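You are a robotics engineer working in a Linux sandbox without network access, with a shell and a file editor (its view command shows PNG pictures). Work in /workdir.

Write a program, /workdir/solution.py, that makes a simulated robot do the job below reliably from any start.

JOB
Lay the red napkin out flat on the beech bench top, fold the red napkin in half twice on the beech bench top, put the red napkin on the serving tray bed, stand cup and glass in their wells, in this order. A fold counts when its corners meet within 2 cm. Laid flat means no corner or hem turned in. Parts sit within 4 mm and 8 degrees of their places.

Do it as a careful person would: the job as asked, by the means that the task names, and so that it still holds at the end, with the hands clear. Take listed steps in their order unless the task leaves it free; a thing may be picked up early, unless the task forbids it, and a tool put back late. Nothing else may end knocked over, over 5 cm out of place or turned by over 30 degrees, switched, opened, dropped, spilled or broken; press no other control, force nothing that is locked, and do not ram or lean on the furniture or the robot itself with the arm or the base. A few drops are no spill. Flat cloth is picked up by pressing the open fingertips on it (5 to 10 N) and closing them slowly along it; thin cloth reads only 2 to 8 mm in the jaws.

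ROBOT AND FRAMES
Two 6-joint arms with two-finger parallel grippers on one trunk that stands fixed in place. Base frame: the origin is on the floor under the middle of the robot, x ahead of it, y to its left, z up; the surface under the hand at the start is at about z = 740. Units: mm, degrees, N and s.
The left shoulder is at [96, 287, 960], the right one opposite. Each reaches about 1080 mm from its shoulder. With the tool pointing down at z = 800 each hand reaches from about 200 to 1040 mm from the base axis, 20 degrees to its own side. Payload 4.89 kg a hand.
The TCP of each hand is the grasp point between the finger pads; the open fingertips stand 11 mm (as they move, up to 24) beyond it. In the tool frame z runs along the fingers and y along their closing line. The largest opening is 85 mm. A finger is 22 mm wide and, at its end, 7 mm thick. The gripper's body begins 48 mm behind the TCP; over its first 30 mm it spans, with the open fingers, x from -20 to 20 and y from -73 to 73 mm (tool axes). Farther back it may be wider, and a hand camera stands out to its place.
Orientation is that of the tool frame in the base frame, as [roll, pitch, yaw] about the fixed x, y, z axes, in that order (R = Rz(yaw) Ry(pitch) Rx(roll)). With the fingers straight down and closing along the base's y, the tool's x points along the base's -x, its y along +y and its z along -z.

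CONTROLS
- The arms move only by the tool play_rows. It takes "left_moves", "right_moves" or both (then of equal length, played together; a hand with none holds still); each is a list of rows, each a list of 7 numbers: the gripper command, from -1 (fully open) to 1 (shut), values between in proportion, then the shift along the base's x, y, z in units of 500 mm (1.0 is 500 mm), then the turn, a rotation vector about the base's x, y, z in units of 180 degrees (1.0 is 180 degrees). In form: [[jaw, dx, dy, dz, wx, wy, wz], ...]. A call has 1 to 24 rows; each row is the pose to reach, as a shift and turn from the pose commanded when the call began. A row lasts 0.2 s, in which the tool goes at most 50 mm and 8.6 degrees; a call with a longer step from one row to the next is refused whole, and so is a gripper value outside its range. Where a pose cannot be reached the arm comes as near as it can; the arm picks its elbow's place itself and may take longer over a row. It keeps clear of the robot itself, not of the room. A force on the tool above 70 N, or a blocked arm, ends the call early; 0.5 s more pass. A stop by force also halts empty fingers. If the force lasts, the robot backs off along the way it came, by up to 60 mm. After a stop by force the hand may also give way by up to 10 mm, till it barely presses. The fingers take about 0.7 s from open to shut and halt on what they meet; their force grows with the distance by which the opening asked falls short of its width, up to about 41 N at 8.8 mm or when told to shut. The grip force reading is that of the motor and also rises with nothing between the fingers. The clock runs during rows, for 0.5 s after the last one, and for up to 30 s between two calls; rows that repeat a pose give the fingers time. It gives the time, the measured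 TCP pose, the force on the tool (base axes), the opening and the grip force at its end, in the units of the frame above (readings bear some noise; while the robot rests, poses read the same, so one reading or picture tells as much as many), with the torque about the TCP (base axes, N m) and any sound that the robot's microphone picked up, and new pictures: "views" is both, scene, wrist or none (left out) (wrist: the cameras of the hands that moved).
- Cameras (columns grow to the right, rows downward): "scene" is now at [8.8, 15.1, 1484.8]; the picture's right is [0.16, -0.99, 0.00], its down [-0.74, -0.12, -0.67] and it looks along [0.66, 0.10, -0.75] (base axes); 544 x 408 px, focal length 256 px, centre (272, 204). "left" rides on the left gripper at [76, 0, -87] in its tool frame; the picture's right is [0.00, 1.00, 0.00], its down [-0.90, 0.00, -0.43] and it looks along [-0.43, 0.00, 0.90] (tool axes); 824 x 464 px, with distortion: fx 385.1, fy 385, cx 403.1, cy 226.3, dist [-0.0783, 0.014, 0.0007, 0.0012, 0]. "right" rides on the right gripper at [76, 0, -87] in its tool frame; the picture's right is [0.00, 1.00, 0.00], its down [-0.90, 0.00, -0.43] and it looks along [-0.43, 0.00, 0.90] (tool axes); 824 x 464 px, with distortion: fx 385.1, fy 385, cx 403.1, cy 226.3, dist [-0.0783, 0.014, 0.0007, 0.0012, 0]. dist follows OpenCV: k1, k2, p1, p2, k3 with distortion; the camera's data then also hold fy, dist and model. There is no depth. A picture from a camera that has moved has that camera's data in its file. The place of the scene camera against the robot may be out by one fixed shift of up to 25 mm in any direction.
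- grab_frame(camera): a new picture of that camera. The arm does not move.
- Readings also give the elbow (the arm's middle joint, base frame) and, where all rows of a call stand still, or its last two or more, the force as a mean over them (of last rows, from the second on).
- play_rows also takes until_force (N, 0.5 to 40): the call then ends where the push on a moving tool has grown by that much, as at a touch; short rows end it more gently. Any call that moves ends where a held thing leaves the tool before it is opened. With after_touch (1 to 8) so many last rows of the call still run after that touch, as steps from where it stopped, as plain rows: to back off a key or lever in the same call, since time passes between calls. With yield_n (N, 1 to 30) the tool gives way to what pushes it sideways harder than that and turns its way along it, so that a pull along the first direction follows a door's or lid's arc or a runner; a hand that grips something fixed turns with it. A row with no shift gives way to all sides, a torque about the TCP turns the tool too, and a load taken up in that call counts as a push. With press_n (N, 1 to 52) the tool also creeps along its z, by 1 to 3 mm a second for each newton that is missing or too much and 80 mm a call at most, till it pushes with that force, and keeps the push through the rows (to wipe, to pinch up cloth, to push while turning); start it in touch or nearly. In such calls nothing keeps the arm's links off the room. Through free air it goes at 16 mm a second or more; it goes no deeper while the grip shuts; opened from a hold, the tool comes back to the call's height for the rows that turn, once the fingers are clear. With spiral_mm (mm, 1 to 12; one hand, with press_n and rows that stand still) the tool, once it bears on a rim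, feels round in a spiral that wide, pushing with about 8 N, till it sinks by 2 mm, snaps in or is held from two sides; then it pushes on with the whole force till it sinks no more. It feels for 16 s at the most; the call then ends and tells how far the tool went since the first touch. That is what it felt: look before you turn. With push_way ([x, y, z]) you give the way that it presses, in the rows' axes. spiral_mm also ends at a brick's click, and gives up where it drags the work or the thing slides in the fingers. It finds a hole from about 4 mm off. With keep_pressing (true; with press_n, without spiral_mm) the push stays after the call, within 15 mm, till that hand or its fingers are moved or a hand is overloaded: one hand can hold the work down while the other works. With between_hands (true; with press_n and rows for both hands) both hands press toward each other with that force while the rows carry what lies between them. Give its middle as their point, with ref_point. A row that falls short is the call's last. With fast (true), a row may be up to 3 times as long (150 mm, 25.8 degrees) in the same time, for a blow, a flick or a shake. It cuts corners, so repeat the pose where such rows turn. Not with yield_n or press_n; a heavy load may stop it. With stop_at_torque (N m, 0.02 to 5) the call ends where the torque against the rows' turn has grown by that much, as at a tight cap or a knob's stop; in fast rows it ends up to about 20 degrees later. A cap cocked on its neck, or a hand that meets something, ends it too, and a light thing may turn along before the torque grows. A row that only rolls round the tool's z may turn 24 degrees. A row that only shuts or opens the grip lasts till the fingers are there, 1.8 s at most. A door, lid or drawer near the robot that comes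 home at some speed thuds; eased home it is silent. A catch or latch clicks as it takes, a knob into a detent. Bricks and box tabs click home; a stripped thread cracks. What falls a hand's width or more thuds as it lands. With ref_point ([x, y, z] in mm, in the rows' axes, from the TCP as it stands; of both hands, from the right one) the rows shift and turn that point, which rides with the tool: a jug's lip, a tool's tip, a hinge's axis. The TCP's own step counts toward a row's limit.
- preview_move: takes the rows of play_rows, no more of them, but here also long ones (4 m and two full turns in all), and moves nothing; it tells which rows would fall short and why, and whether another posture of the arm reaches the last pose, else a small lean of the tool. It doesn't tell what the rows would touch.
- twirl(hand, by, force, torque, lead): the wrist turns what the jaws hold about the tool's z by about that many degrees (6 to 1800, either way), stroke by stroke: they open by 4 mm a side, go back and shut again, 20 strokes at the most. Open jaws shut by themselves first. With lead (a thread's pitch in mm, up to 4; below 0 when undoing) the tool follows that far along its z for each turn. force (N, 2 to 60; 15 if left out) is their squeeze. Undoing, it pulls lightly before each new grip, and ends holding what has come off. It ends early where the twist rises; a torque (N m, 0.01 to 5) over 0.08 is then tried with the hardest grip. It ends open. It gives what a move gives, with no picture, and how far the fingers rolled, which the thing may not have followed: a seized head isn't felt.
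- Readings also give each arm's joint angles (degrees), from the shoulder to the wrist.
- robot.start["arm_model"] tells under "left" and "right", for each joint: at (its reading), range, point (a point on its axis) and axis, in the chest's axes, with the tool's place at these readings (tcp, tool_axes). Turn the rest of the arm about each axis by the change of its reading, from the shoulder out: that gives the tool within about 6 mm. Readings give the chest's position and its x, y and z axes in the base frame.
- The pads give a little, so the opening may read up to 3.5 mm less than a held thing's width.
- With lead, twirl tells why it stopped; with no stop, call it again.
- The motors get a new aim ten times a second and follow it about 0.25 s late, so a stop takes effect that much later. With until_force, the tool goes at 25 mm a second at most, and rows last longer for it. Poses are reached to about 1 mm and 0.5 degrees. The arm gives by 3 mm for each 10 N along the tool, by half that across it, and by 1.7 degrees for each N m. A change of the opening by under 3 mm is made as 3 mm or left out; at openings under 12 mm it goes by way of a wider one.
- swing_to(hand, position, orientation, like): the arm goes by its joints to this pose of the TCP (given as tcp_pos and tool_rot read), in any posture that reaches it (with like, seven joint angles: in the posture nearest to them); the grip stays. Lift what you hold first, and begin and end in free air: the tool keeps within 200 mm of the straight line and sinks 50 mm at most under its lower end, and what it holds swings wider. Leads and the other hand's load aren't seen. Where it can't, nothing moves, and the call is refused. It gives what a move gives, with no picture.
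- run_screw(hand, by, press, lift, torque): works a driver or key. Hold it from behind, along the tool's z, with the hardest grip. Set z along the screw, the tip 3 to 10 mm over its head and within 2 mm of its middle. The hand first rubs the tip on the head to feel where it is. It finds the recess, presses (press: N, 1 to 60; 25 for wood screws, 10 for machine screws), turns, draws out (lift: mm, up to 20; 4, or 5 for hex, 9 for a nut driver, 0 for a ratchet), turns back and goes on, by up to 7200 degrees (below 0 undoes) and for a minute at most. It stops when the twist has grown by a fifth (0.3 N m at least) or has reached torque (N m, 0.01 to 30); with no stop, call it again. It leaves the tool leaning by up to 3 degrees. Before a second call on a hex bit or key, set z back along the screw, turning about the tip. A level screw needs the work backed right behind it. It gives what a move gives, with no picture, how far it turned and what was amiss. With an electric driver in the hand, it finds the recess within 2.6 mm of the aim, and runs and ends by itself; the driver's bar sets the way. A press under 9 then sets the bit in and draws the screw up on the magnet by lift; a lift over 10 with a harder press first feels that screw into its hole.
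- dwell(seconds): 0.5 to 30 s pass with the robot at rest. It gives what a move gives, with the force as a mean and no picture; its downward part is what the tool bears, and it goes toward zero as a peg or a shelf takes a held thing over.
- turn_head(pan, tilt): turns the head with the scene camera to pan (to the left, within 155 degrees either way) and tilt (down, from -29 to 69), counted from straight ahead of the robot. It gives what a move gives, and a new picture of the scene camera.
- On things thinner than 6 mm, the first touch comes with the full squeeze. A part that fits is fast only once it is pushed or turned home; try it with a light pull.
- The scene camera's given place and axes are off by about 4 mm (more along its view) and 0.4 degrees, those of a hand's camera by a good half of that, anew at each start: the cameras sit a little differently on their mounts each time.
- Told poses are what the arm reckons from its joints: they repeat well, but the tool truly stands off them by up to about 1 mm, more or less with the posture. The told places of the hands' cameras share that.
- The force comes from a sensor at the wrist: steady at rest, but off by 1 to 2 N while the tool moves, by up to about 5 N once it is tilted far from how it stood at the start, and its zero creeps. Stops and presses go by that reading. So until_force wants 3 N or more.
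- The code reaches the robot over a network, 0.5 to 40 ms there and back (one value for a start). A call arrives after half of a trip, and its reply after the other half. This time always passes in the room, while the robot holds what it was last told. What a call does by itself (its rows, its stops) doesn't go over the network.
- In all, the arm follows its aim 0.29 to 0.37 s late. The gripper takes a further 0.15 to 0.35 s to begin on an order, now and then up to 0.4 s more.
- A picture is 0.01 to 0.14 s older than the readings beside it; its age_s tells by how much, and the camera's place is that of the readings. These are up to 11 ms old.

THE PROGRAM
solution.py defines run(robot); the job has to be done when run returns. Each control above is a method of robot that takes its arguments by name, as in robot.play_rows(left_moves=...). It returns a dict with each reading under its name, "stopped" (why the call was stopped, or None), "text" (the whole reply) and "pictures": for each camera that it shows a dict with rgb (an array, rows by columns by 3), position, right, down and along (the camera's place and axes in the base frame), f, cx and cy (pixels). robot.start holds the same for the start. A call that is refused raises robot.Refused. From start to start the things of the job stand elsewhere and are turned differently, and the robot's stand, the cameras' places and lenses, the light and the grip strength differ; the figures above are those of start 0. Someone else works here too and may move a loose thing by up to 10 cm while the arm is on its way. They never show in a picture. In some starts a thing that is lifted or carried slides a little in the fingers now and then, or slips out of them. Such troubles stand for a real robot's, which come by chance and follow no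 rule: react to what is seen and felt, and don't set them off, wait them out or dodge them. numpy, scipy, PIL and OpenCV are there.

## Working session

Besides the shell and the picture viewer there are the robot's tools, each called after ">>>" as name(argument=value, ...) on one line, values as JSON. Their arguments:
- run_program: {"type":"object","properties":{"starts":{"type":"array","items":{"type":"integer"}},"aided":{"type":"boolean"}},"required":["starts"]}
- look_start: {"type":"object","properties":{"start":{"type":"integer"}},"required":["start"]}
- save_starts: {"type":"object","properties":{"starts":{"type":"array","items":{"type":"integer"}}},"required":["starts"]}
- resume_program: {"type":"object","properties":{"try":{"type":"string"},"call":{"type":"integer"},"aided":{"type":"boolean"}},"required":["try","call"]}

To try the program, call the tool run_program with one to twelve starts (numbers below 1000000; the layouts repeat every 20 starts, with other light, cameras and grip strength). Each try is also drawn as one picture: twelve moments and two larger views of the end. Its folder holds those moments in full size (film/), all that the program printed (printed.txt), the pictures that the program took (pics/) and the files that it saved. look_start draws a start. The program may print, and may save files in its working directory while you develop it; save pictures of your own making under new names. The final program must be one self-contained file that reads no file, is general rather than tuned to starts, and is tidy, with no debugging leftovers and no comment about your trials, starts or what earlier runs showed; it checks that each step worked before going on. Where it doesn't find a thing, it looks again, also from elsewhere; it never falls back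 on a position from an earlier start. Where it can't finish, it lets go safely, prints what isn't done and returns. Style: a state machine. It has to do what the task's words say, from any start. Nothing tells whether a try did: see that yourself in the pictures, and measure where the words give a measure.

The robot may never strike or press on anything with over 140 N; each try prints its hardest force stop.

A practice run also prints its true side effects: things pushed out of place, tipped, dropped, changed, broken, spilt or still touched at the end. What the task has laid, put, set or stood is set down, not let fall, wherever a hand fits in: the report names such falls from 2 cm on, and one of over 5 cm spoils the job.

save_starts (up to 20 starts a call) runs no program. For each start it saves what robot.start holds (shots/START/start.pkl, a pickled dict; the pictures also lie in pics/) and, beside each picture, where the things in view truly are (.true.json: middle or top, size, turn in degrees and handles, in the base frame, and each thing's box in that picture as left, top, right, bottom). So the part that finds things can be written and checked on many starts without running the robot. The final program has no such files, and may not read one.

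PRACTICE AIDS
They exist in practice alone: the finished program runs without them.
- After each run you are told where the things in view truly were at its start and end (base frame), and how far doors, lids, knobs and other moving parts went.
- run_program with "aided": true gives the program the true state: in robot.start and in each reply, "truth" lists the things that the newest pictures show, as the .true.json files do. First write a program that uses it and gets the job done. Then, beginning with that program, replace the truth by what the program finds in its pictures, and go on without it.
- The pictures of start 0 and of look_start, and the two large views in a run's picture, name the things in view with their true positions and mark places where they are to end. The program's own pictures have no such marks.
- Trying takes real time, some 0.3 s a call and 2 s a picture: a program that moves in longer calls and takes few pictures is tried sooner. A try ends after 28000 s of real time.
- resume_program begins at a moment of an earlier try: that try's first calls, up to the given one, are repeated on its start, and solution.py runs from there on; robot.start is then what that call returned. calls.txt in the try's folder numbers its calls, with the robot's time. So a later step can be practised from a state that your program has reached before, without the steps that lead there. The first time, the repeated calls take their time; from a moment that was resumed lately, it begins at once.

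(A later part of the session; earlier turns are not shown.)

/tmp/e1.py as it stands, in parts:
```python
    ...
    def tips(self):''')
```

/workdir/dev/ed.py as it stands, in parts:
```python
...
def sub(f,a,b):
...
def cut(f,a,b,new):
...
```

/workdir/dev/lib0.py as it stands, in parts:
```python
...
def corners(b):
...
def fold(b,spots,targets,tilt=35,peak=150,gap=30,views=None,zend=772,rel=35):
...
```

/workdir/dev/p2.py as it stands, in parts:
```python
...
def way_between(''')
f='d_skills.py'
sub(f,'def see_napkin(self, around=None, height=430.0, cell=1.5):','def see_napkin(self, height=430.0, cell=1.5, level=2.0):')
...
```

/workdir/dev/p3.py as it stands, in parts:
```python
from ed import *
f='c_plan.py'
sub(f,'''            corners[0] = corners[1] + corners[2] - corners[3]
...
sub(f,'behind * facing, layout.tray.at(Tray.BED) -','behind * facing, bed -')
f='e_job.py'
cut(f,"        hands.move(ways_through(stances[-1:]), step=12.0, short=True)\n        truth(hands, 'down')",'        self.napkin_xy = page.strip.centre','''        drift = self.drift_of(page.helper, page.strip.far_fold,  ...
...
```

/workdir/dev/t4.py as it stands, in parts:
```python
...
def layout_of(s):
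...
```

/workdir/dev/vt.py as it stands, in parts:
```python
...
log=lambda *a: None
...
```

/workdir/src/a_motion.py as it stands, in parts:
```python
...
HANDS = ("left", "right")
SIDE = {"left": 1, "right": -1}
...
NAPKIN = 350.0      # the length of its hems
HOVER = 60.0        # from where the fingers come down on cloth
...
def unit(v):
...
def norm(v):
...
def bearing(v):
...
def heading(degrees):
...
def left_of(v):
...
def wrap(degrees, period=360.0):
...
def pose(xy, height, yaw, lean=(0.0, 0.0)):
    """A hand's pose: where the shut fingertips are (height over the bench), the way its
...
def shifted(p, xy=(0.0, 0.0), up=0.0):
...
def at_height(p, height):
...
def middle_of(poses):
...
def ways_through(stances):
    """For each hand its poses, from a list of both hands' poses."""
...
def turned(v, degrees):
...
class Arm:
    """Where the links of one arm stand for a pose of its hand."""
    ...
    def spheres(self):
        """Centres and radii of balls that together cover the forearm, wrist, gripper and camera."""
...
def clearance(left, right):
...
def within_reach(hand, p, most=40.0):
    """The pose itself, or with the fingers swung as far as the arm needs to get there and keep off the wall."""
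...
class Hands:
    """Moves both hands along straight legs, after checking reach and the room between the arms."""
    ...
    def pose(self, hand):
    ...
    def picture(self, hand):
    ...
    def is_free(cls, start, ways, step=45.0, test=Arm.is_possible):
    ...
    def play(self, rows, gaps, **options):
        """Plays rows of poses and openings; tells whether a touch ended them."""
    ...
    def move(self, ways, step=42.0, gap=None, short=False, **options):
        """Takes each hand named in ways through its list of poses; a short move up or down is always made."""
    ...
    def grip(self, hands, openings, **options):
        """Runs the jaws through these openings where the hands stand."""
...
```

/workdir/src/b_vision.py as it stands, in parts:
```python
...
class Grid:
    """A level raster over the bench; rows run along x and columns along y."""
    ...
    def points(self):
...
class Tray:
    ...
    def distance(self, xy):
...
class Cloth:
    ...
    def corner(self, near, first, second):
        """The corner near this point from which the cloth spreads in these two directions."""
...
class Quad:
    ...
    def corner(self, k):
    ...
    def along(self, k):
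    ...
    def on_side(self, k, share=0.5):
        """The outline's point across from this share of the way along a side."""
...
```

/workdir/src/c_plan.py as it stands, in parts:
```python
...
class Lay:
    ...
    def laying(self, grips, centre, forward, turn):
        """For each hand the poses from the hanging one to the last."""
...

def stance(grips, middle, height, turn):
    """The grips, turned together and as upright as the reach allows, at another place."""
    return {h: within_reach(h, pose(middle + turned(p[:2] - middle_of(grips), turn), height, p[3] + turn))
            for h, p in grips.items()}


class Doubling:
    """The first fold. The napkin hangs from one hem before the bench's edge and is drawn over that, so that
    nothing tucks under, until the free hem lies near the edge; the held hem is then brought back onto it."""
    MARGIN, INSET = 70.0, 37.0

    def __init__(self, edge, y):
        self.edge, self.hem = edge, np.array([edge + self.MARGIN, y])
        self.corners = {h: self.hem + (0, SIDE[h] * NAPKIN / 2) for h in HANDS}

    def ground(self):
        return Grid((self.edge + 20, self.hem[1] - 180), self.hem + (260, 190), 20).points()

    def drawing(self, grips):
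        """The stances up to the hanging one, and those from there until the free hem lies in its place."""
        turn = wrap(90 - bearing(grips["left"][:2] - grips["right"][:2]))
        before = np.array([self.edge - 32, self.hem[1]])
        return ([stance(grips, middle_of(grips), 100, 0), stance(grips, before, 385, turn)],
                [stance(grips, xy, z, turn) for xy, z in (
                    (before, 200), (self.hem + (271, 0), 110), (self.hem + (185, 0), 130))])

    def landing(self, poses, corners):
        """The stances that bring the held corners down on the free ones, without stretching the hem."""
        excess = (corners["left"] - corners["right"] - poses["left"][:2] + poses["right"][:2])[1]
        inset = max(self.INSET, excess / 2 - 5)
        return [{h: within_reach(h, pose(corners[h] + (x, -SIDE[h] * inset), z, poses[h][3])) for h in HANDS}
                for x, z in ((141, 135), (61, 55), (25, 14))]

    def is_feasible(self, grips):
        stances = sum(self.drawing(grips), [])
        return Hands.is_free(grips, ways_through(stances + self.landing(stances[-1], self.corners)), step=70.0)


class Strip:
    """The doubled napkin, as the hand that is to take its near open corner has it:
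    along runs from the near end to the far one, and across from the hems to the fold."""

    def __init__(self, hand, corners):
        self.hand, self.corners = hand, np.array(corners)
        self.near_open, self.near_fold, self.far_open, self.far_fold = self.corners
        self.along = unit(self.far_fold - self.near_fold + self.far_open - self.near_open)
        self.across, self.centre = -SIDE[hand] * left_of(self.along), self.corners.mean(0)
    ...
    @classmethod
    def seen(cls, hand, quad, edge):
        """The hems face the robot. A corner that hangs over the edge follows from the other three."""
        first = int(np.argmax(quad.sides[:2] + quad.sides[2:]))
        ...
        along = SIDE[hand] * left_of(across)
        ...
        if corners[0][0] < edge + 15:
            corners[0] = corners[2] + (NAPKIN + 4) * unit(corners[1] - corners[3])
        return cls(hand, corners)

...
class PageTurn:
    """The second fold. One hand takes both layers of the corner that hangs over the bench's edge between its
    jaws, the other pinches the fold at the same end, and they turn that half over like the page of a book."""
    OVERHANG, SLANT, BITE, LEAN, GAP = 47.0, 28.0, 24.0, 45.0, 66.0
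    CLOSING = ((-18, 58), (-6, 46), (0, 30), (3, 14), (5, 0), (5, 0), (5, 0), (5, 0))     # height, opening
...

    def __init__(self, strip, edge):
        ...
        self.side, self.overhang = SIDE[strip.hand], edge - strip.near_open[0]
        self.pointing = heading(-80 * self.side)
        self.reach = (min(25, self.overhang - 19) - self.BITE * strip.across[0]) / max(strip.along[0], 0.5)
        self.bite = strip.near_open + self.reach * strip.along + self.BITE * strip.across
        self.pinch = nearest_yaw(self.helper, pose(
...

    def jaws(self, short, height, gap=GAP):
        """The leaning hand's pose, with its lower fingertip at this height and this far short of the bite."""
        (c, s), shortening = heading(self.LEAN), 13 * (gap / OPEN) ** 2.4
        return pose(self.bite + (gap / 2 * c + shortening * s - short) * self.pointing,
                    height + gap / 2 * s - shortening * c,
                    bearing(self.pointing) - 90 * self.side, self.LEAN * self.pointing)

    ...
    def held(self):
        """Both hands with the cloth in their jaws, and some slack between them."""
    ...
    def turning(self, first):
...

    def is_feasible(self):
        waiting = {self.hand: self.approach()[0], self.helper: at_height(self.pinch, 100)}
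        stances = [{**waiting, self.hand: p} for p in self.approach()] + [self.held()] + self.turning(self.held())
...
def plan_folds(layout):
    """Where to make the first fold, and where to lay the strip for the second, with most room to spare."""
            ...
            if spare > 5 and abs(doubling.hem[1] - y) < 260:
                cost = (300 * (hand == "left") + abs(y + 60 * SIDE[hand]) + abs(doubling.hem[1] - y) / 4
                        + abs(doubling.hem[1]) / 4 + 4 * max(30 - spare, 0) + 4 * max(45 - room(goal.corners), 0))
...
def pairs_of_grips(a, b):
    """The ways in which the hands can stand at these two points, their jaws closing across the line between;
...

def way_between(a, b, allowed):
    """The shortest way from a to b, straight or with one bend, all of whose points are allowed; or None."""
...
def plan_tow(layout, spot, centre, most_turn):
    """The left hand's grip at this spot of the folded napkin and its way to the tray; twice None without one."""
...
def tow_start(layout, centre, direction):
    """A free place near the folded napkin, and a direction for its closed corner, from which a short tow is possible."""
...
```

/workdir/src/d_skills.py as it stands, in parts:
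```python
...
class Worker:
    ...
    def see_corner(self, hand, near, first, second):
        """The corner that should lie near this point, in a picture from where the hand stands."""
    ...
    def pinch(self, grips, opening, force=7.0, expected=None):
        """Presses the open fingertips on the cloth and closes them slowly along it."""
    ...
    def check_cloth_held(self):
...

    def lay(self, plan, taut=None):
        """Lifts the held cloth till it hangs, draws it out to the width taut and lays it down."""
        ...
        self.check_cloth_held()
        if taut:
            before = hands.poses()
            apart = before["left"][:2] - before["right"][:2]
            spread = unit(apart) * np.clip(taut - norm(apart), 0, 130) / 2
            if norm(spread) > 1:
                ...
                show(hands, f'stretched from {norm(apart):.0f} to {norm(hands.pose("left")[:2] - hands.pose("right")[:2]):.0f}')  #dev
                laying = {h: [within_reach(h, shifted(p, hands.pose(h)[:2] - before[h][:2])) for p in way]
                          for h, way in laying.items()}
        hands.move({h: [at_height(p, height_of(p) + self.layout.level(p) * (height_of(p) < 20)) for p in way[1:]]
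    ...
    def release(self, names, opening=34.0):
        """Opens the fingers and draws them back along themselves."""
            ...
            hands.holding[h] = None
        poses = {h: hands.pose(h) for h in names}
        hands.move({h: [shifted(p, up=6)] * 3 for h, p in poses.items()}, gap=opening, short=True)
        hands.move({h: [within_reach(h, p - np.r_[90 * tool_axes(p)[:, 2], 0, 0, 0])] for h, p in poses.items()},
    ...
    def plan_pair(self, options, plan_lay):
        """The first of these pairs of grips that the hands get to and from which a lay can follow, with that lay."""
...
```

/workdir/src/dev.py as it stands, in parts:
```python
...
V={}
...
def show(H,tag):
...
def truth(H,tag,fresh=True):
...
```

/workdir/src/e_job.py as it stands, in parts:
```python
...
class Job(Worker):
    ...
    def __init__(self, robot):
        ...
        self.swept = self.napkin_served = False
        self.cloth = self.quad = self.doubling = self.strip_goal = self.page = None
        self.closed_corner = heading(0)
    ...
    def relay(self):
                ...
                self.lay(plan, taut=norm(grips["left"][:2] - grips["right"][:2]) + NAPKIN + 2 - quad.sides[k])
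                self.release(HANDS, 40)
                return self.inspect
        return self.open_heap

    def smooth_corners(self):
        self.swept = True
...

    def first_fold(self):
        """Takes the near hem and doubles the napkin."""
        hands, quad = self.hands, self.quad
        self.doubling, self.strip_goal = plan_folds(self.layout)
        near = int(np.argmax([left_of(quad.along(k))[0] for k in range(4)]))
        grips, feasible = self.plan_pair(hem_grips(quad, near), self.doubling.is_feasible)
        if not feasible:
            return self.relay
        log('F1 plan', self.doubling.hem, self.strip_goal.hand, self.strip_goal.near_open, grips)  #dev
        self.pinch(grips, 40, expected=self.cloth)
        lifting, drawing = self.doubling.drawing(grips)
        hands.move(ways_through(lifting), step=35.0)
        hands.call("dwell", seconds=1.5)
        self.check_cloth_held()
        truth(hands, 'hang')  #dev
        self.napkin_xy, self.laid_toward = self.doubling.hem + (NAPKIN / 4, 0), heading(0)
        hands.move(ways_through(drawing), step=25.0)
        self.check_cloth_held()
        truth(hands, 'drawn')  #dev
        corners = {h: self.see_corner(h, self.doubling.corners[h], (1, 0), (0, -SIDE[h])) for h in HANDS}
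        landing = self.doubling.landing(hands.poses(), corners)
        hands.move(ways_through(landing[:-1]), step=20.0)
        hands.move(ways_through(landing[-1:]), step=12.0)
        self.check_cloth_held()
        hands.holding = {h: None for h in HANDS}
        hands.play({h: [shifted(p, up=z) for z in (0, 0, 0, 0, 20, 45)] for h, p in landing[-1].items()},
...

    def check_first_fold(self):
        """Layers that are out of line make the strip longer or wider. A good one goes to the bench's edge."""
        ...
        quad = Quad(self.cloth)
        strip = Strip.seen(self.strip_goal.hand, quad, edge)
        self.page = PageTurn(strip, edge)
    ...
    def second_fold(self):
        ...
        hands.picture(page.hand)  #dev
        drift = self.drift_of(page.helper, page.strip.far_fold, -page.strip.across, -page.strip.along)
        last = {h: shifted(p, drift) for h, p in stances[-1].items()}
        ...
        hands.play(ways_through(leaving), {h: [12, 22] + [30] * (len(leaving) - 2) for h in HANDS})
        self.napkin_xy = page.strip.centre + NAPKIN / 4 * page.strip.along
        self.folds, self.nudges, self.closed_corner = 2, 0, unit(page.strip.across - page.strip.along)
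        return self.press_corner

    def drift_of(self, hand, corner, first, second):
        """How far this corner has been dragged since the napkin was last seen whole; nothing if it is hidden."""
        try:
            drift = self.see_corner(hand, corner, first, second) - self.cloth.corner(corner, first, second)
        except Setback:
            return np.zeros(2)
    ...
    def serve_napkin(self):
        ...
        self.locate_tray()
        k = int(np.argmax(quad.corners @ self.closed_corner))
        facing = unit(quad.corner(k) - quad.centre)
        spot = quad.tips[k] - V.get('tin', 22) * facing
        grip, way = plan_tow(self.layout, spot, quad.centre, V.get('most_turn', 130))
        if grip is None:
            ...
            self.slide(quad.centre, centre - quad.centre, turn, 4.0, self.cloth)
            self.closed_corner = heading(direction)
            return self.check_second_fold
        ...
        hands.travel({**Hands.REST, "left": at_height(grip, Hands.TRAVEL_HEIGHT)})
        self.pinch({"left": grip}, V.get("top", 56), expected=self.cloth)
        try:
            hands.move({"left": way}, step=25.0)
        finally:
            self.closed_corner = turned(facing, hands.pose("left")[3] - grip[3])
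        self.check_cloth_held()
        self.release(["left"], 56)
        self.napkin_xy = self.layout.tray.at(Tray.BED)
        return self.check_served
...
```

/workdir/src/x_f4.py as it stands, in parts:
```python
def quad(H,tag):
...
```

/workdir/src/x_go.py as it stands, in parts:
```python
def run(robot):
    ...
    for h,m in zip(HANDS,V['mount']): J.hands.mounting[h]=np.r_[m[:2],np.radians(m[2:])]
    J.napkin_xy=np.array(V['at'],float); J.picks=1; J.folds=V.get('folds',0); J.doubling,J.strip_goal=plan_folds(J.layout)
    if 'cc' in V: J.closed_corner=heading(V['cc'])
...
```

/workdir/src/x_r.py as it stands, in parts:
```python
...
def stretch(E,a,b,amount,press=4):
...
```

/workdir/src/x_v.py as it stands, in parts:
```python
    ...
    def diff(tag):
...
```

```bash
cd /workdir; cp -r src src_bak4; cd dev; cat ed.py; cat > e12.py <<'E'
from ed import *
cut('c_plan.py','class Doubling:','class Strip:','''class Doubling:
    """The first fold. The napkin hangs double from the middles of two sides, before the bench's edge,
    and is drawn in over that edge, so that nothing tucks under."""
    MARGIN = 70.0

    def __init__(self, edge, y):
        self.edge, self.hem = edge, np.array([edge + self.MARGIN, y])
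        self.corners = {h: self.hem + (0, SIDE[h] * NAPKIN / 2) for h in HANDS}

    def ground(self):
        return Grid((self.edge + 20, self.hem[1] - 180), self.hem + (200, 190), 20).points()

    def lifting(self, grips):
        turn = wrap(90 - bearing(grips["left"][:2] - grips["right"][:2]))
        return [stance(grips, middle_of(grips), 100, 0), stance(grips, middle_of(grips), 215, 0),
                stance(grips, (self.edge - 30, self.hem[1]), 215, turn)]

    def drawing(self, hanging):
        return [stance(hanging, (self.edge + x, self.hem[1]), z, 0, (-lean, 0)) for x, z, lean in (
            (-30, 55, 0), (60, 40, 15), (self.MARGIN + 140, 25, 15), (self.MARGIN + 162, 9, 15))]

    def is_feasible(self, grips):
        lifting = self.lifting(grips)
        return Hands.is_free(grips, ways_through(lifting + self.drawing(lifting[-1])), step=70.0)


''')
sub('c_plan.py','''def stance(grips, middle, height, turn):''','''def stance(grips, middle, height, turn, lean=(0.0, 0.0)):''')
sub('c_plan.py','''height, p[3] + turn))
            for h, p in grips.items()}''','''height, p[3] + turn, lean))
            for h, p in grips.items()}''')
sub('c_plan.py','''    def seen(cls, hand, quad, edge):
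        """The hems face the robot. A corner that hangs over the edge follows from the other three."""''','''    def seen(cls, hand, quad, edge, before):
        """The hems face the robot. A corner that hangs over the edge follows from the shape seen before."""''')
sub('c_plan.py','''            corners[0] = corners[2] + (NAPKIN + 4) * unit(corners[1] - corners[3])
''','''            turn = bearing(corners[1] - corners[3]) - bearing(before.near_fold - before.far_fold)
            corners[0] = np.mean(corners[1:], axis=0) + turned(before.near_open - before.corners[1:].mean(0), turn)
''')
sub('c_plan.py','OVERHANG, SLANT, BITE, LEAN, GAP = 47.0, 28.0, 24.0, 45.0, 66.0','OVERHANG, SLANT, BITE, GAP = 47.0, 28.0, 24.0, 66.0')
sub('c_plan.py','''        self.pointing = heading(-80 * self.side)
''','''        self.pointing, self.lean = heading(-81 * self.side), np.interp(edge, (290, 330), (38, 45))
''')
sub('c_plan.py','heading(self.LEAN)','heading(self.lean)'); sub('c_plan.py','self.LEAN * self.pointing','self.lean * self.pointing')
sub('c_plan.py','''cost = (300 * (hand == "left") +''','''cost = (300 * (hand != V.get('face', 'left')) +''')
sub('c_plan.py','''    def is_feasible(self):
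        waiting''','''    def pin(self, last):
        """Where the helper holds the layers down, beside the other hand's jaws."""
        inward = unit(self.strip.across - 0.45 * self.strip.along)
        return within_reach(self.helper, pose(last[self.hand][:2] + V.get('pin', 38) * inward, 0,
                                              last[self.helper][3], -16 * self.strip.across))

    def is_feasible(self):
        waiting''')
sub('c_plan.py','''def way_between(''','''def middle_grips(quad):
    """Pairs of grips at the middles of two opposite sides; first those that lie across before the robot."""
    return [grips for k in np.argsort([abs(quad.along(k)[1]) for k in (0, 1)]) for grips in pairs_of_grips(
        *[quad.on_side(side) + V.get('in1', 14) * left_of(quad.along(side)) for side in (k, k + 2)])[:4]]


def way_between(''')
cut('e_job.py','    def first_fold(self):','    def check_first_fold(self):','''    def first_fold(self):
        """Lifts the napkin by the middles of two sides and lays it down double."""
        hands = self.hands
        doubling, self.strip_goal = plan_folds(self.layout)
        grips, feasible = self.plan_pair(middle_grips(self.quad), doubling.is_feasible)
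        if not feasible:
            return self.relay
        log('F1 plan', doubling.hem, self.strip_goal.hand, self.strip_goal.near_open, grips)  #dev
        truth(hands, 'flat')  #dev
        self.pinch(grips, V.get('op1', 40), expected=self.cloth)
        truth(hands, 'pinch1')  #dev
        hands.move(ways_through(doubling.lifting(grips)), step=35.0)
        self.check_cloth_held()
        self.stretch(NAPKIN + 2 - 2 * V.get('in1', 14))
        truth(hands, 'hang')  #dev
        self.napkin_xy, self.laid_toward = doubling.hem + (NAPKIN / 4, 0), heading(0)
        drawing = doubling.drawing(hands.poses())
        hands.move(ways_through(drawing[:1]), step=30.0)
        hands.move(ways_through(drawing[1:]), step=20.0)
        self.check_cloth_held()
        self.release(HANDS, 30)
        self.folds, self.nudges, self.strip = 1, 0, self.strip_goal
        return self.check_first_fold

''')
sub('e_job.py','strip = Strip.seen(self.strip_goal.hand, quad, edge)','strip = self.strip = Strip.seen(self.strip_goal.hand, quad, edge, self.strip)')
sub('e_job.py','self.quad = self.doubling = self.strip_goal','self.quad = self.strip = self.strip_goal')
cut('e_job.py','''        drift = self.drift_of(page.helper''','''        self.napkin_xy = page.strip.centre''','''        drift = self.drift_of(page.helper, page.strip.far_open, -page.strip.along, page.strip.across)
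        last = {h: shifted(p, drift) for h, p in stances[-1].items()}
        hands.move(ways_through([last]), step=12.0, short=True)
        truth(hands, 'down')  #dev
        show(hands, 'landed')  #dev
        self.check_cloth_held()
        if V.get('pin', 38):
            pin = page.pin(last)
            hands.holding[page.helper] = None
            hands.move({page.helper: [shifted(last[page.helper], up=up) for up in (2, 4, 4, 30, 50)]}, gap=30.0, short=True)
            hands.move({page.helper: [at_height(pin, 55)]}, gap=0.0, short=True)
            truth(hands, 'spine')  #dev
            hands.picture(page.helper)  #dev
            hands.move({page.helper: [at_height(pin, 9)]}, step=15.0, short=True)
            hands.grip([page.helper], [0.0] * 5, press_n=3, keep_pressing=True)
            truth(hands, 'pinned')  #dev
            show(hands, 'pinned')  #dev
            hands.holding[page.hand] = None
            leaving = [stance[page.hand] for stance in page.leaving(last)]
            hands.play({page.hand: leaving}, {page.hand: [12, 22] + [V.get('op2', 30)] * (len(leaving) - 2)})
            truth(hands, 'freed')  #dev
            hands.move({page.helper: [at_height(pin, HOVER)]}, short=True)
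        else:
            hands.holding = {h: None for h in HANDS}
            leaving = page.leaving(last)
            hands.play(ways_through(leaving), {h: [12, 22] + [30] * (len(leaving) - 2) for h in HANDS})
''')
sub('e_job.py','''unit(page.strip.across - page.strip.along)
        return self.press_corner''','''unit(page.strip.across - page.strip.along)
        return self.press_corner if V.get('pressc') else self.check_second_fold''')
sub('e_job.py','''            drift = self.see_corner(hand, corner, first, second) - self.cloth.corner(corner, first, second)''','''            drift = self.see_corner(hand, corner, first, second) - self.cloth.corner(corner, first, second)
            log('  far corner', corner, self.cloth.corner(corner, first, second))  #dev''')
sub('e_job.py','''        k = int(np.argmax(quad.corners @ self.closed_corner))
        facing = unit(quad.corner(k) - quad.centre)
        spot = quad.tips[k] - V.get('tin', 22) * facing
''','''        lead = V.get('lead', -1)
        k = int(np.argmax(lead * quad.corners @ self.closed_corner))
        facing = unit(quad.corner(k) - quad.centre)
        spot = quad.tips[k] - V.get('tin', 22) * facing if lead > 0 else quad.corner(k) - V.get('tin', 32) * facing
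''')
sub('e_job.py','self.closed_corner = heading(direction)','self.closed_corner = lead * heading(direction)')
sub('e_job.py','''V.get("top", 56), expected=self.cloth)
''','''V.get("top", 56 if lead > 0 else 76), expected=self.cloth)
        truth(hands, 'towgrip')  #dev
        hands.picture('left')  #dev
''')
sub('e_job.py','self.closed_corner = turned(facing,','self.closed_corner = lead * turned(facing,')
sub('e_job.py','''        self.release(["left"], 56)
''','''        truth(hands, 'towed')  #dev
        self.release(["left"], V.get('rel', 56))
''')
cut('d_skills.py','''        if taut:
            before''','''            laying = {h''','''        if taut:
            before = hands.poses()
            self.stretch(taut)
''')
sub('d_skills.py','''            laying = {h: [within_reach(h, shifted(p, hands.pose(h)[:2] - before[h][:2])) for p in way]
                          for h, way in laying.items()}''','''            laying = {h: [within_reach(h, shifted(p, hands.pose(h)[:2] - before[h][:2])) for p in way]
                      for h, way in laying.items()}''') if False else None
sub('d_skills.py','''    def lay(self, plan''','''    def stretch(self, width):
        """Draws the hands apart to this distance, or until the cloth between them is taut."""
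        hands, poses = self.hands, self.hands.poses()
        apart = poses["left"][:2] - poses["right"][:2]
        spread = unit(apart) * np.clip(width - norm(apart), 0, 130) / 2
        if norm(spread) > 1:
            hands.move({h: [within_reach(h, shifted(poses[h], SIDE[h] * spread))] for h in HANDS},
                       step=3.0, until_force=3.5)
            show(hands, f'stretched from {norm(apart):.0f} to {norm(hands.pose("left")[:2] - hands.pose("right")[:2]):.0f}')  #dev

    def iron(self):
        """Presses the shut fingertips on the ridges that the hands, now just above them, have left in the cloth."""
        hands = self.hands
        spots = {h: at_height(p, 3) for h, p in self.released.items()}
        hands.move({h: [at_height(p, 35)] * 3 for h, p in spots.items()}, gap=V.get('irongap', 0.0), short=True)
        hands.move({h: [shifted(p, V.get('ironx', 0) * self.laid_toward)] for h, p in spots.items()}, step=12.0, short=True)
        hands.grip(HANDS, [hands.jaw["left"]] * 8, press_n=V.get('iron', 10))
        hands.move({h: [at_height(hands.pose(h), HOVER)] for h in HANDS}, short=True)

    def lay(self, plan''')
sub('d_skills.py','''        poses = {h: hands.pose(h) for h in names}
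        hands.move({h: [shifted(p, up=6)]''','''        poses = self.released = {h: hands.pose(h) for h in names}
        hands.move({h: [shifted(p, up=6)]''')
sub('e_job.py','''                self.release(HANDS, 40)
''','''                self.release(HANDS, 40)
                if V.get('iron'):
                    truth(self.hands, 'unironed')  #dev
                    self.iron()
''')
sub('x_go.py','J.doubling,J.strip_goal=plan_folds(J.layout)','J.strip=J.strip_goal=plan_folds(J.layout)[1]')
E
python3 e12.py; cd ../src; grep -n -A14 "def lay(self" d_skills.py; cat ../dev/vt.py | head -20
```

```text
import os
os.chdir('/workdir/src')
def sub(f,a,b):
    s=open(f).read(); assert s.count(a)==1,(f,a,s.count(a)); open(f,'w').write(s.replace(a,b))
def cut(f,a,b,new):
    s=open(f).read(); i=s.index(a); j=s.index(b,i) if b else len(s); open(f,'w').write(s[:i]+new+s[j:])
319:    def lay(self, plan, taut=None):
320-        """Lifts the held cloth till it hangs, draws it out to the width taut and lays it down."""
321-        hands, laying = self.hands, plan.laying
322-        hands.move(plan.lifting, step=35.0)
323-        hands.call("dwell", seconds=1.0)
324-        self.check_cloth_held()
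325-        if taut:
326-            before = hands.poses()
327-            self.stretch(taut)
328-            laying = {h: [within_reach(h, shifted(p, hands.pose(h)[:2] - before[h][:2])) for p in way]
329-                          for h, way in laying.items()}
330-        hands.move({h: [at_height(p, height_of(p) + self.layout.level(p) * (height_of(p) < 20)) for p in way[1:]]
331-                    for h, way in laying.items()}, step=25.0)
332-        self.check_cloth_held()
333-        self.napkin_xy, self.laid_toward = plan.centre, plan.forward
import sys,glob,json,os,pickle
for f in ('a_motion.py','dev.py','b_vision.py'): exec(open('/workdir/src/'+f).read())
log=lambda *a: None
from mont import mont
def loadpic(png,gap=85):
    d=json.load(open(png[:-4]+'.json')); d['rgb']=cv2.imread(png)[...,::-1].copy(); p=Picture(d); p.hide_fingers(gap); return p
def pics(run,cam='*'):
    return sorted(f for f in glob.glob(run+'/pics/*_'+cam+'.png') if 'scene' not in f)
```

```bash
cd /workdir/dev; sed -i 's/^                          for h, way in laying.items()}$/                      for h, way in laying.items()}/' ../src/d_skills.py; cat > t14.py <<'E'
from t4 import *
for s in (map(int,sys.argv[1:]) if sys.argv[1:] else range(20)):
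    t0=time.time(); L,th=layout_of(s); Arm.walls=L.bench.high
    d,g=plan_folds(L); c=(g.centre+(g.far_open+g.far_fold)/2)/2; f=-unit(g.across-g.along)
    pg=PageTurn(g,L.bench.low[0]); last=pg.turning(pg.held())[-1]; pin=pg.pin(last)
    gr,w=plan_tow(L,c+92*f,c,130); out=[s,g.hand,'hem',d.hem,'open',g.near_open,'tray',round(L.tray.distance(g.far_open)),'pinclear',round(clearance(**{**last,pg.helper:pin})),'lean',round(norm(last[pg.helper][4:]))]
    if gr is None:
        p,t=tow_start(L,c,bearing(f)); out+=['pre',(p-c).round(),round(wrap(t-bearing(f)))]; gr,w=plan_tow(L,p+100*heading(t),p,130)
    print(*out,'turn',round(w[-1][3]-gr[3]),round(np.abs(np.diff([p[3] for p in w])).sum()),'len',round(np.linalg.norm(np.diff(np.array(w)[:,:2],axis=0),axis=1).sum()),'lean',round(max(norm(p[4:]) for p in w)),'cpu',round(time.time()-t0,1))
E
python3 t14.py; cd ../runs/098_start2012; grep -n -B8 -A2 "blocked" log.txt | cut -c1-250; grep blocked printed.txt
```

```text
0 left hem [555. -60.] open [438. -60.] tray 97 pinclear -7 lean 0 turn 8 32 len 461 lean 0 cpu 0.1
1 left hem [ 355. -140.] open [ 238. -100.] tray 51 pinclear -7 lean 0 turn -1 54 len 349 lean 0 cpu 0.1
2 left hem [505. -60.] open [388. -60.] tray 338 pinclear -7 lean 0 turn -17 107 len 758 lean 4 cpu 0.1
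3 left hem [ 455. -100.] open [ 338. -100.] tray 50 pinclear -7 lean 0 turn 8 8 len 344 lean 0 cpu 0.1
4 left hem [505. -60.] open [388. -60.] tray 186 pinclear -7 lean 0 turn 45 64 len 593 lean 0 cpu 0.1
5 left hem [455. -60.] open [338. -60.] tray 100 pinclear -7 lean 0 turn -34 92 len 535 lean 0 cpu 0.1
6 left hem [455. -60.] open [338. -60.] tray 128 pinclear -7 lean 0 turn -37 81 len 470 lean 0 cpu 0.1
7 left hem [405. -60.] open [288. -60.] tray 300 pinclear -7 lean 0 turn -7 88 len 697 lean 0 cpu 0.1
8 left hem [ 355. -180.] open [ 238. -180.] tray 43 pinclear -7 lean 0 turn 28 107 len 433 lean 0 cpu 0.1
9 left hem [405. -60.] open [288. -60.] tray 261 pinclear -7 lean 0 turn -6 52 len 571 lean 12 cpu 0.1
10 left hem [ 555. -140.] open [ 438. -140.] tray 43 pinclear -7 lean 0 turn -39 117 len 463 lean 0 cpu 0.1
11 left hem [ 355. -100.] open [ 238. -100.] tray 45 pinclear -7 lean 0 turn -40 112 len 455 lean 0 cpu 0.1
12 left hem [ 455. -100.] open [ 338. -100.] tray 46 pinclear -7 lean 0 turn 15 64 len 435 lean 0 cpu 0.1
13 left hem [405. -60.] open [288. -60.] tray 64 pinclear -7 lean 0 turn 26 42 len 450 lean 0 cpu 0.1
14 left hem [ 405. -100.] open [ 288. -100.] tray 53 pinclear -7 lean 0 turn 35 90 len 416 lean 0 cpu 0.1
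15 left hem [405. -60.] open [288. -60.] tray 75 pinclear -7 lean 0 turn 35 51 len 389 lean 0 cpu 0.1
16 left hem [505. -60.] open [388. -60.] tray 106 pinclear -7 lean 0 turn 8 15 len 425 lean 0 cpu 0.1
17 left hem [ 505. -100.] open [ 388. -100.] tray 55 pinclear -7 lean 0 turn -7 35 len 429 lean 0 cpu 0.1
18 left hem [ 405. -120.] open [ 288. -120.] tray 43 pinclear -7 lean 0 turn 44 54 len 364 lean 0 cpu 0.1
19 left hem [505. -60.] open [388. -60.] tray 219 pinclear -7 lean 0 turn -28 89 len 559 lean 0 cpu 0.1
112-pinched t 429.8 | l [364.4, -109.3, 746.0, -169.8, 8.1, -44.7] F[1.1, -2.1, 2.1] gap 2.0 ff 29.6 | r [423.8, -235.2, 840.2, 28.8, 0.1, 0.3] F[0.5, -0.1, 0.2] gap 66.4 ff 0.2
113-T corner t 429.8 [[646, 71, 742], [634, 65, 747], [350, -89, 769], [354, -100, 757]] open 0.5 top 770.0 pairs [ 14.3  16.8 338.7]
114-== second_fold 430.7
115-pinched t 442.6 | l [370.0, -121.1, 754.2, -169.6, 7.6, -44.2] F[1.6, -2.5, -0.3] gap 2.0 ff 29.6 | r [423.7, -234.7, 742.0, 28.7, 0.1, 0.4] F[-0.8, 0.2, 1.5] gap 2.4 ff 4.0
116-T both t 442.6 [[646, 71, 742], [634, 64, 747], [356, -101, 778], [360, -112, 765]] open 0.49 top 778.0 pairs [ 14.8  17.5 340.3]
117-T near t 451.2 [[652, 72, 743], [640, 66, 746], [605, 51, 805], [618, 43, 794]] open 0.26 top 805.0 pairs [13.7 18.8 80.6]
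118-  corner right [723.  -88.1] [-10.3 -10.3]
119-  drift [-8.8 -7.8]
120:SETBACK stopped: stopped in row 4 (left hand): the arm was blocked (forearm on something outside); the commanded pose is now the measured one
121-== recover 453.7
122-== survey 457.3
second_fold: stopped: stopped in row 4 (left hand): the arm was blocked (forearm on something outside); the commanded pose is now the measured one
```

```bash
cd /workdir/dev; cat > t16.py <<'E'
from t4 import *
np.set_printoptions(precision=0,suppress=True,linewidth=200)
for s in (0,1,8,10,12,14):
    L,th=layout_of(s); Arm.walls=L.bench.high
    d,g=plan_folds(L); pg=PageTurn(g,L.bench.low[0]); st=pg.turning(pg.held()); last=st[-1]
    a=Arm('left',last['left']); c,r=a.spheres(); low=c[:,2]-r-740
    print(s,last['left'],'roll',round(Arm('left',pg.held()['left']).roll),round(a.roll),'helper roll',round(Arm('right',pg.pinch).roll),round(Arm('right',last['right']).roll),'wrist',a.wrist,'low',low[[13,18,19,22,23,28,29,32,33,35,36,37]], c[18])
E
python3 t16.py; cd ../runs/098_start2012; grep -h "^layout" log.txt | tail -2; grep -h touched log.txt | cut -c1-100 | tail -4; ls film; ls pics | tail -60 | head -3; awk '$2>449 && $2<456' calls.txt
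```

```text
0 [746.  75. 754.  43.  34. -37.] roll -137 61 helper roll 18 -160 wrist [607. 224. 925.] low [ 72.  74.  57. 141. 157.  44.  81.   2.  49.  -5.  78.  47.] [534. 232. 858.]
1 [546.  35. 754.  43.  34. -37.] roll -119 69 helper roll 18 -162 wrist [407. 184. 925.] low [ 68.  70.  52. 141. 157.  44.  81.   2.  49.  -5.  78.  47.] [340. 202. 854.]
8 [546. -45. 754.  43.  34. -37.] roll -113 76 helper roll 33 -155 wrist [407. 104. 925.] low [ 65.  67.  48. 141. 157.  44.  81.   2.  49.  -5.  78.  47.] [347. 133. 851.]
10 [746.  -5. 754.  43.  34. -37.] roll -129 67 helper roll 27 -155 wrist [607. 144. 925.] low [ 68.  70.  53. 141. 157.  44.  81.   2.  49.  -5.  78.  47.] [539. 161. 854.]
12 [646.  35. 754.  43.  34. -37.] roll -126 66 helper roll 21 -160 wrist [507. 184. 925.] low [ 69.  71.  53. 141. 157.  44.  81.   2.  49.  -5.  78.  47.] [438. 199. 855.]
14 [596.  35. 754.  43.  34. -37.] roll -122 67 helper roll 20 -161 wrist [457. 184. 925.] low [ 68.  70.  53. 141. 157.  44.  81.   2.  49.  -5.  78.  47.] [389. 201. 854.]
layout [ 386. -490.] [1174.  694.] [734. 282.] 222 [446. 350.] [446. 200.] [610.4 -40.9] [ 596. -140.]
layout [ 386. -490.] [1174.  694.] [738. 278.] 224 [446. 350.] [446. 200.] [ 759.6 -110. ] [ 596. -150.]
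touched True 0.1 carrying -0.8 t 102.2 | l [686.5, 409.7, 1108.6, -0.2, -0.1, 0.0] F[0.4, -0.6, 0.4]
touched True 0.5 carrying -0.8 t 130.1 | l [446.2, 350.0, 767.5, -83.8, -0.1, -0.2] F[1.4, -0.9, 0.5
touched True 0.2 carrying -1.4 t 149.4 | l [446.3, 349.9, 822.4, -83.9, 0.1, -0.2] F[0.5, -0.9, -0.1
touched True -0.5 carrying -0.7 t 177.2 | l [446.4, 199.6, 787.5, -30.6, -0.1, -0.0] F[0.3, -0.7, 1.
00_0s.png
01_56s.png
02_99s.png
03_171s.png
04_262s.png
05_345s.png
06_443s.png
07_532s.png
08_588s.png
09_658s.png
10_729s.png
11_816s.png
322_left.json
322_left.png
323_right.json
223 451.2 s play_rows
224 451.3 s grab_frame
225 451.3 s grab_frame
226 451.4 s grab_frame
227 453.7 s play_rows
228 455.8 s play_rows
```

```bash
cd /workdir; ls; wc -l src/*.py; cat build.sh
```

```text
__pycache__
build.sh
dev
pics
runs
shots
solution.py
src
src_bak1
src_bak2
src_bak3
src_bak4
start0
   350 src/a_motion.py
   421 src/b_vision.py
   382 src/c_plan.py
   382 src/d_skills.py
    29 src/dev.py
   437 src/e_job.py
    52 src/x_base.py
    21 src/x_c1.py
    34 src/x_common.py
     5 src/x_e1.py
    27 src/x_e2.py
     6 src/x_e3.py
    13 src/x_e4.py
     8 src/x_e5.py
    12 src/x_e6.py
    17 src/x_f1.py
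    11 src/x_f2.py
     8 src/x_f3.py
    19 src/x_f4.py
     4 src/x_f5.py
    18 src/x_f6.py
    17 src/x_g1.py
    16 src/x_g2.py
    15 src/x_g3.py
    10 src/x_go.py
    44 src/x_h.py
    17 src/x_i1.py
    42 src/x_k.py
     2 src/x_k1.py
     2 src/x_k2.py
    36 src/x_m1.py
    39 src/x_n.py
    36 src/x_o.py
    15 src/x_p1.py
    15 src/x_p2.py
    21 src/x_pv.py
    54 src/x_q.py
    58 src/x_r.py
    67 src/x_s.py
    21 src/x_s1.py
    46 src/x_t.py
    26 src/x_u.py
    35 src/x_v.py
    45 src/x_w.py
    20 src/x_y.py
    51 src/x_z.py
    21 src/x_z1.py
  3027 total
#!/bin/sh
cd /workdir/src
if [ "$1" = final ]; then cat head.py a_motion.py b_vision.py c_plan.py d_skills.py e_job.py | grep -v '#dev$' > ../solution.py
else cat a_motion.py dev.py b_vision.py c_plan.py d_skills.py e_job.py $1 > ../solution.py; fi
python3 -m py_compile ../solution.py
```

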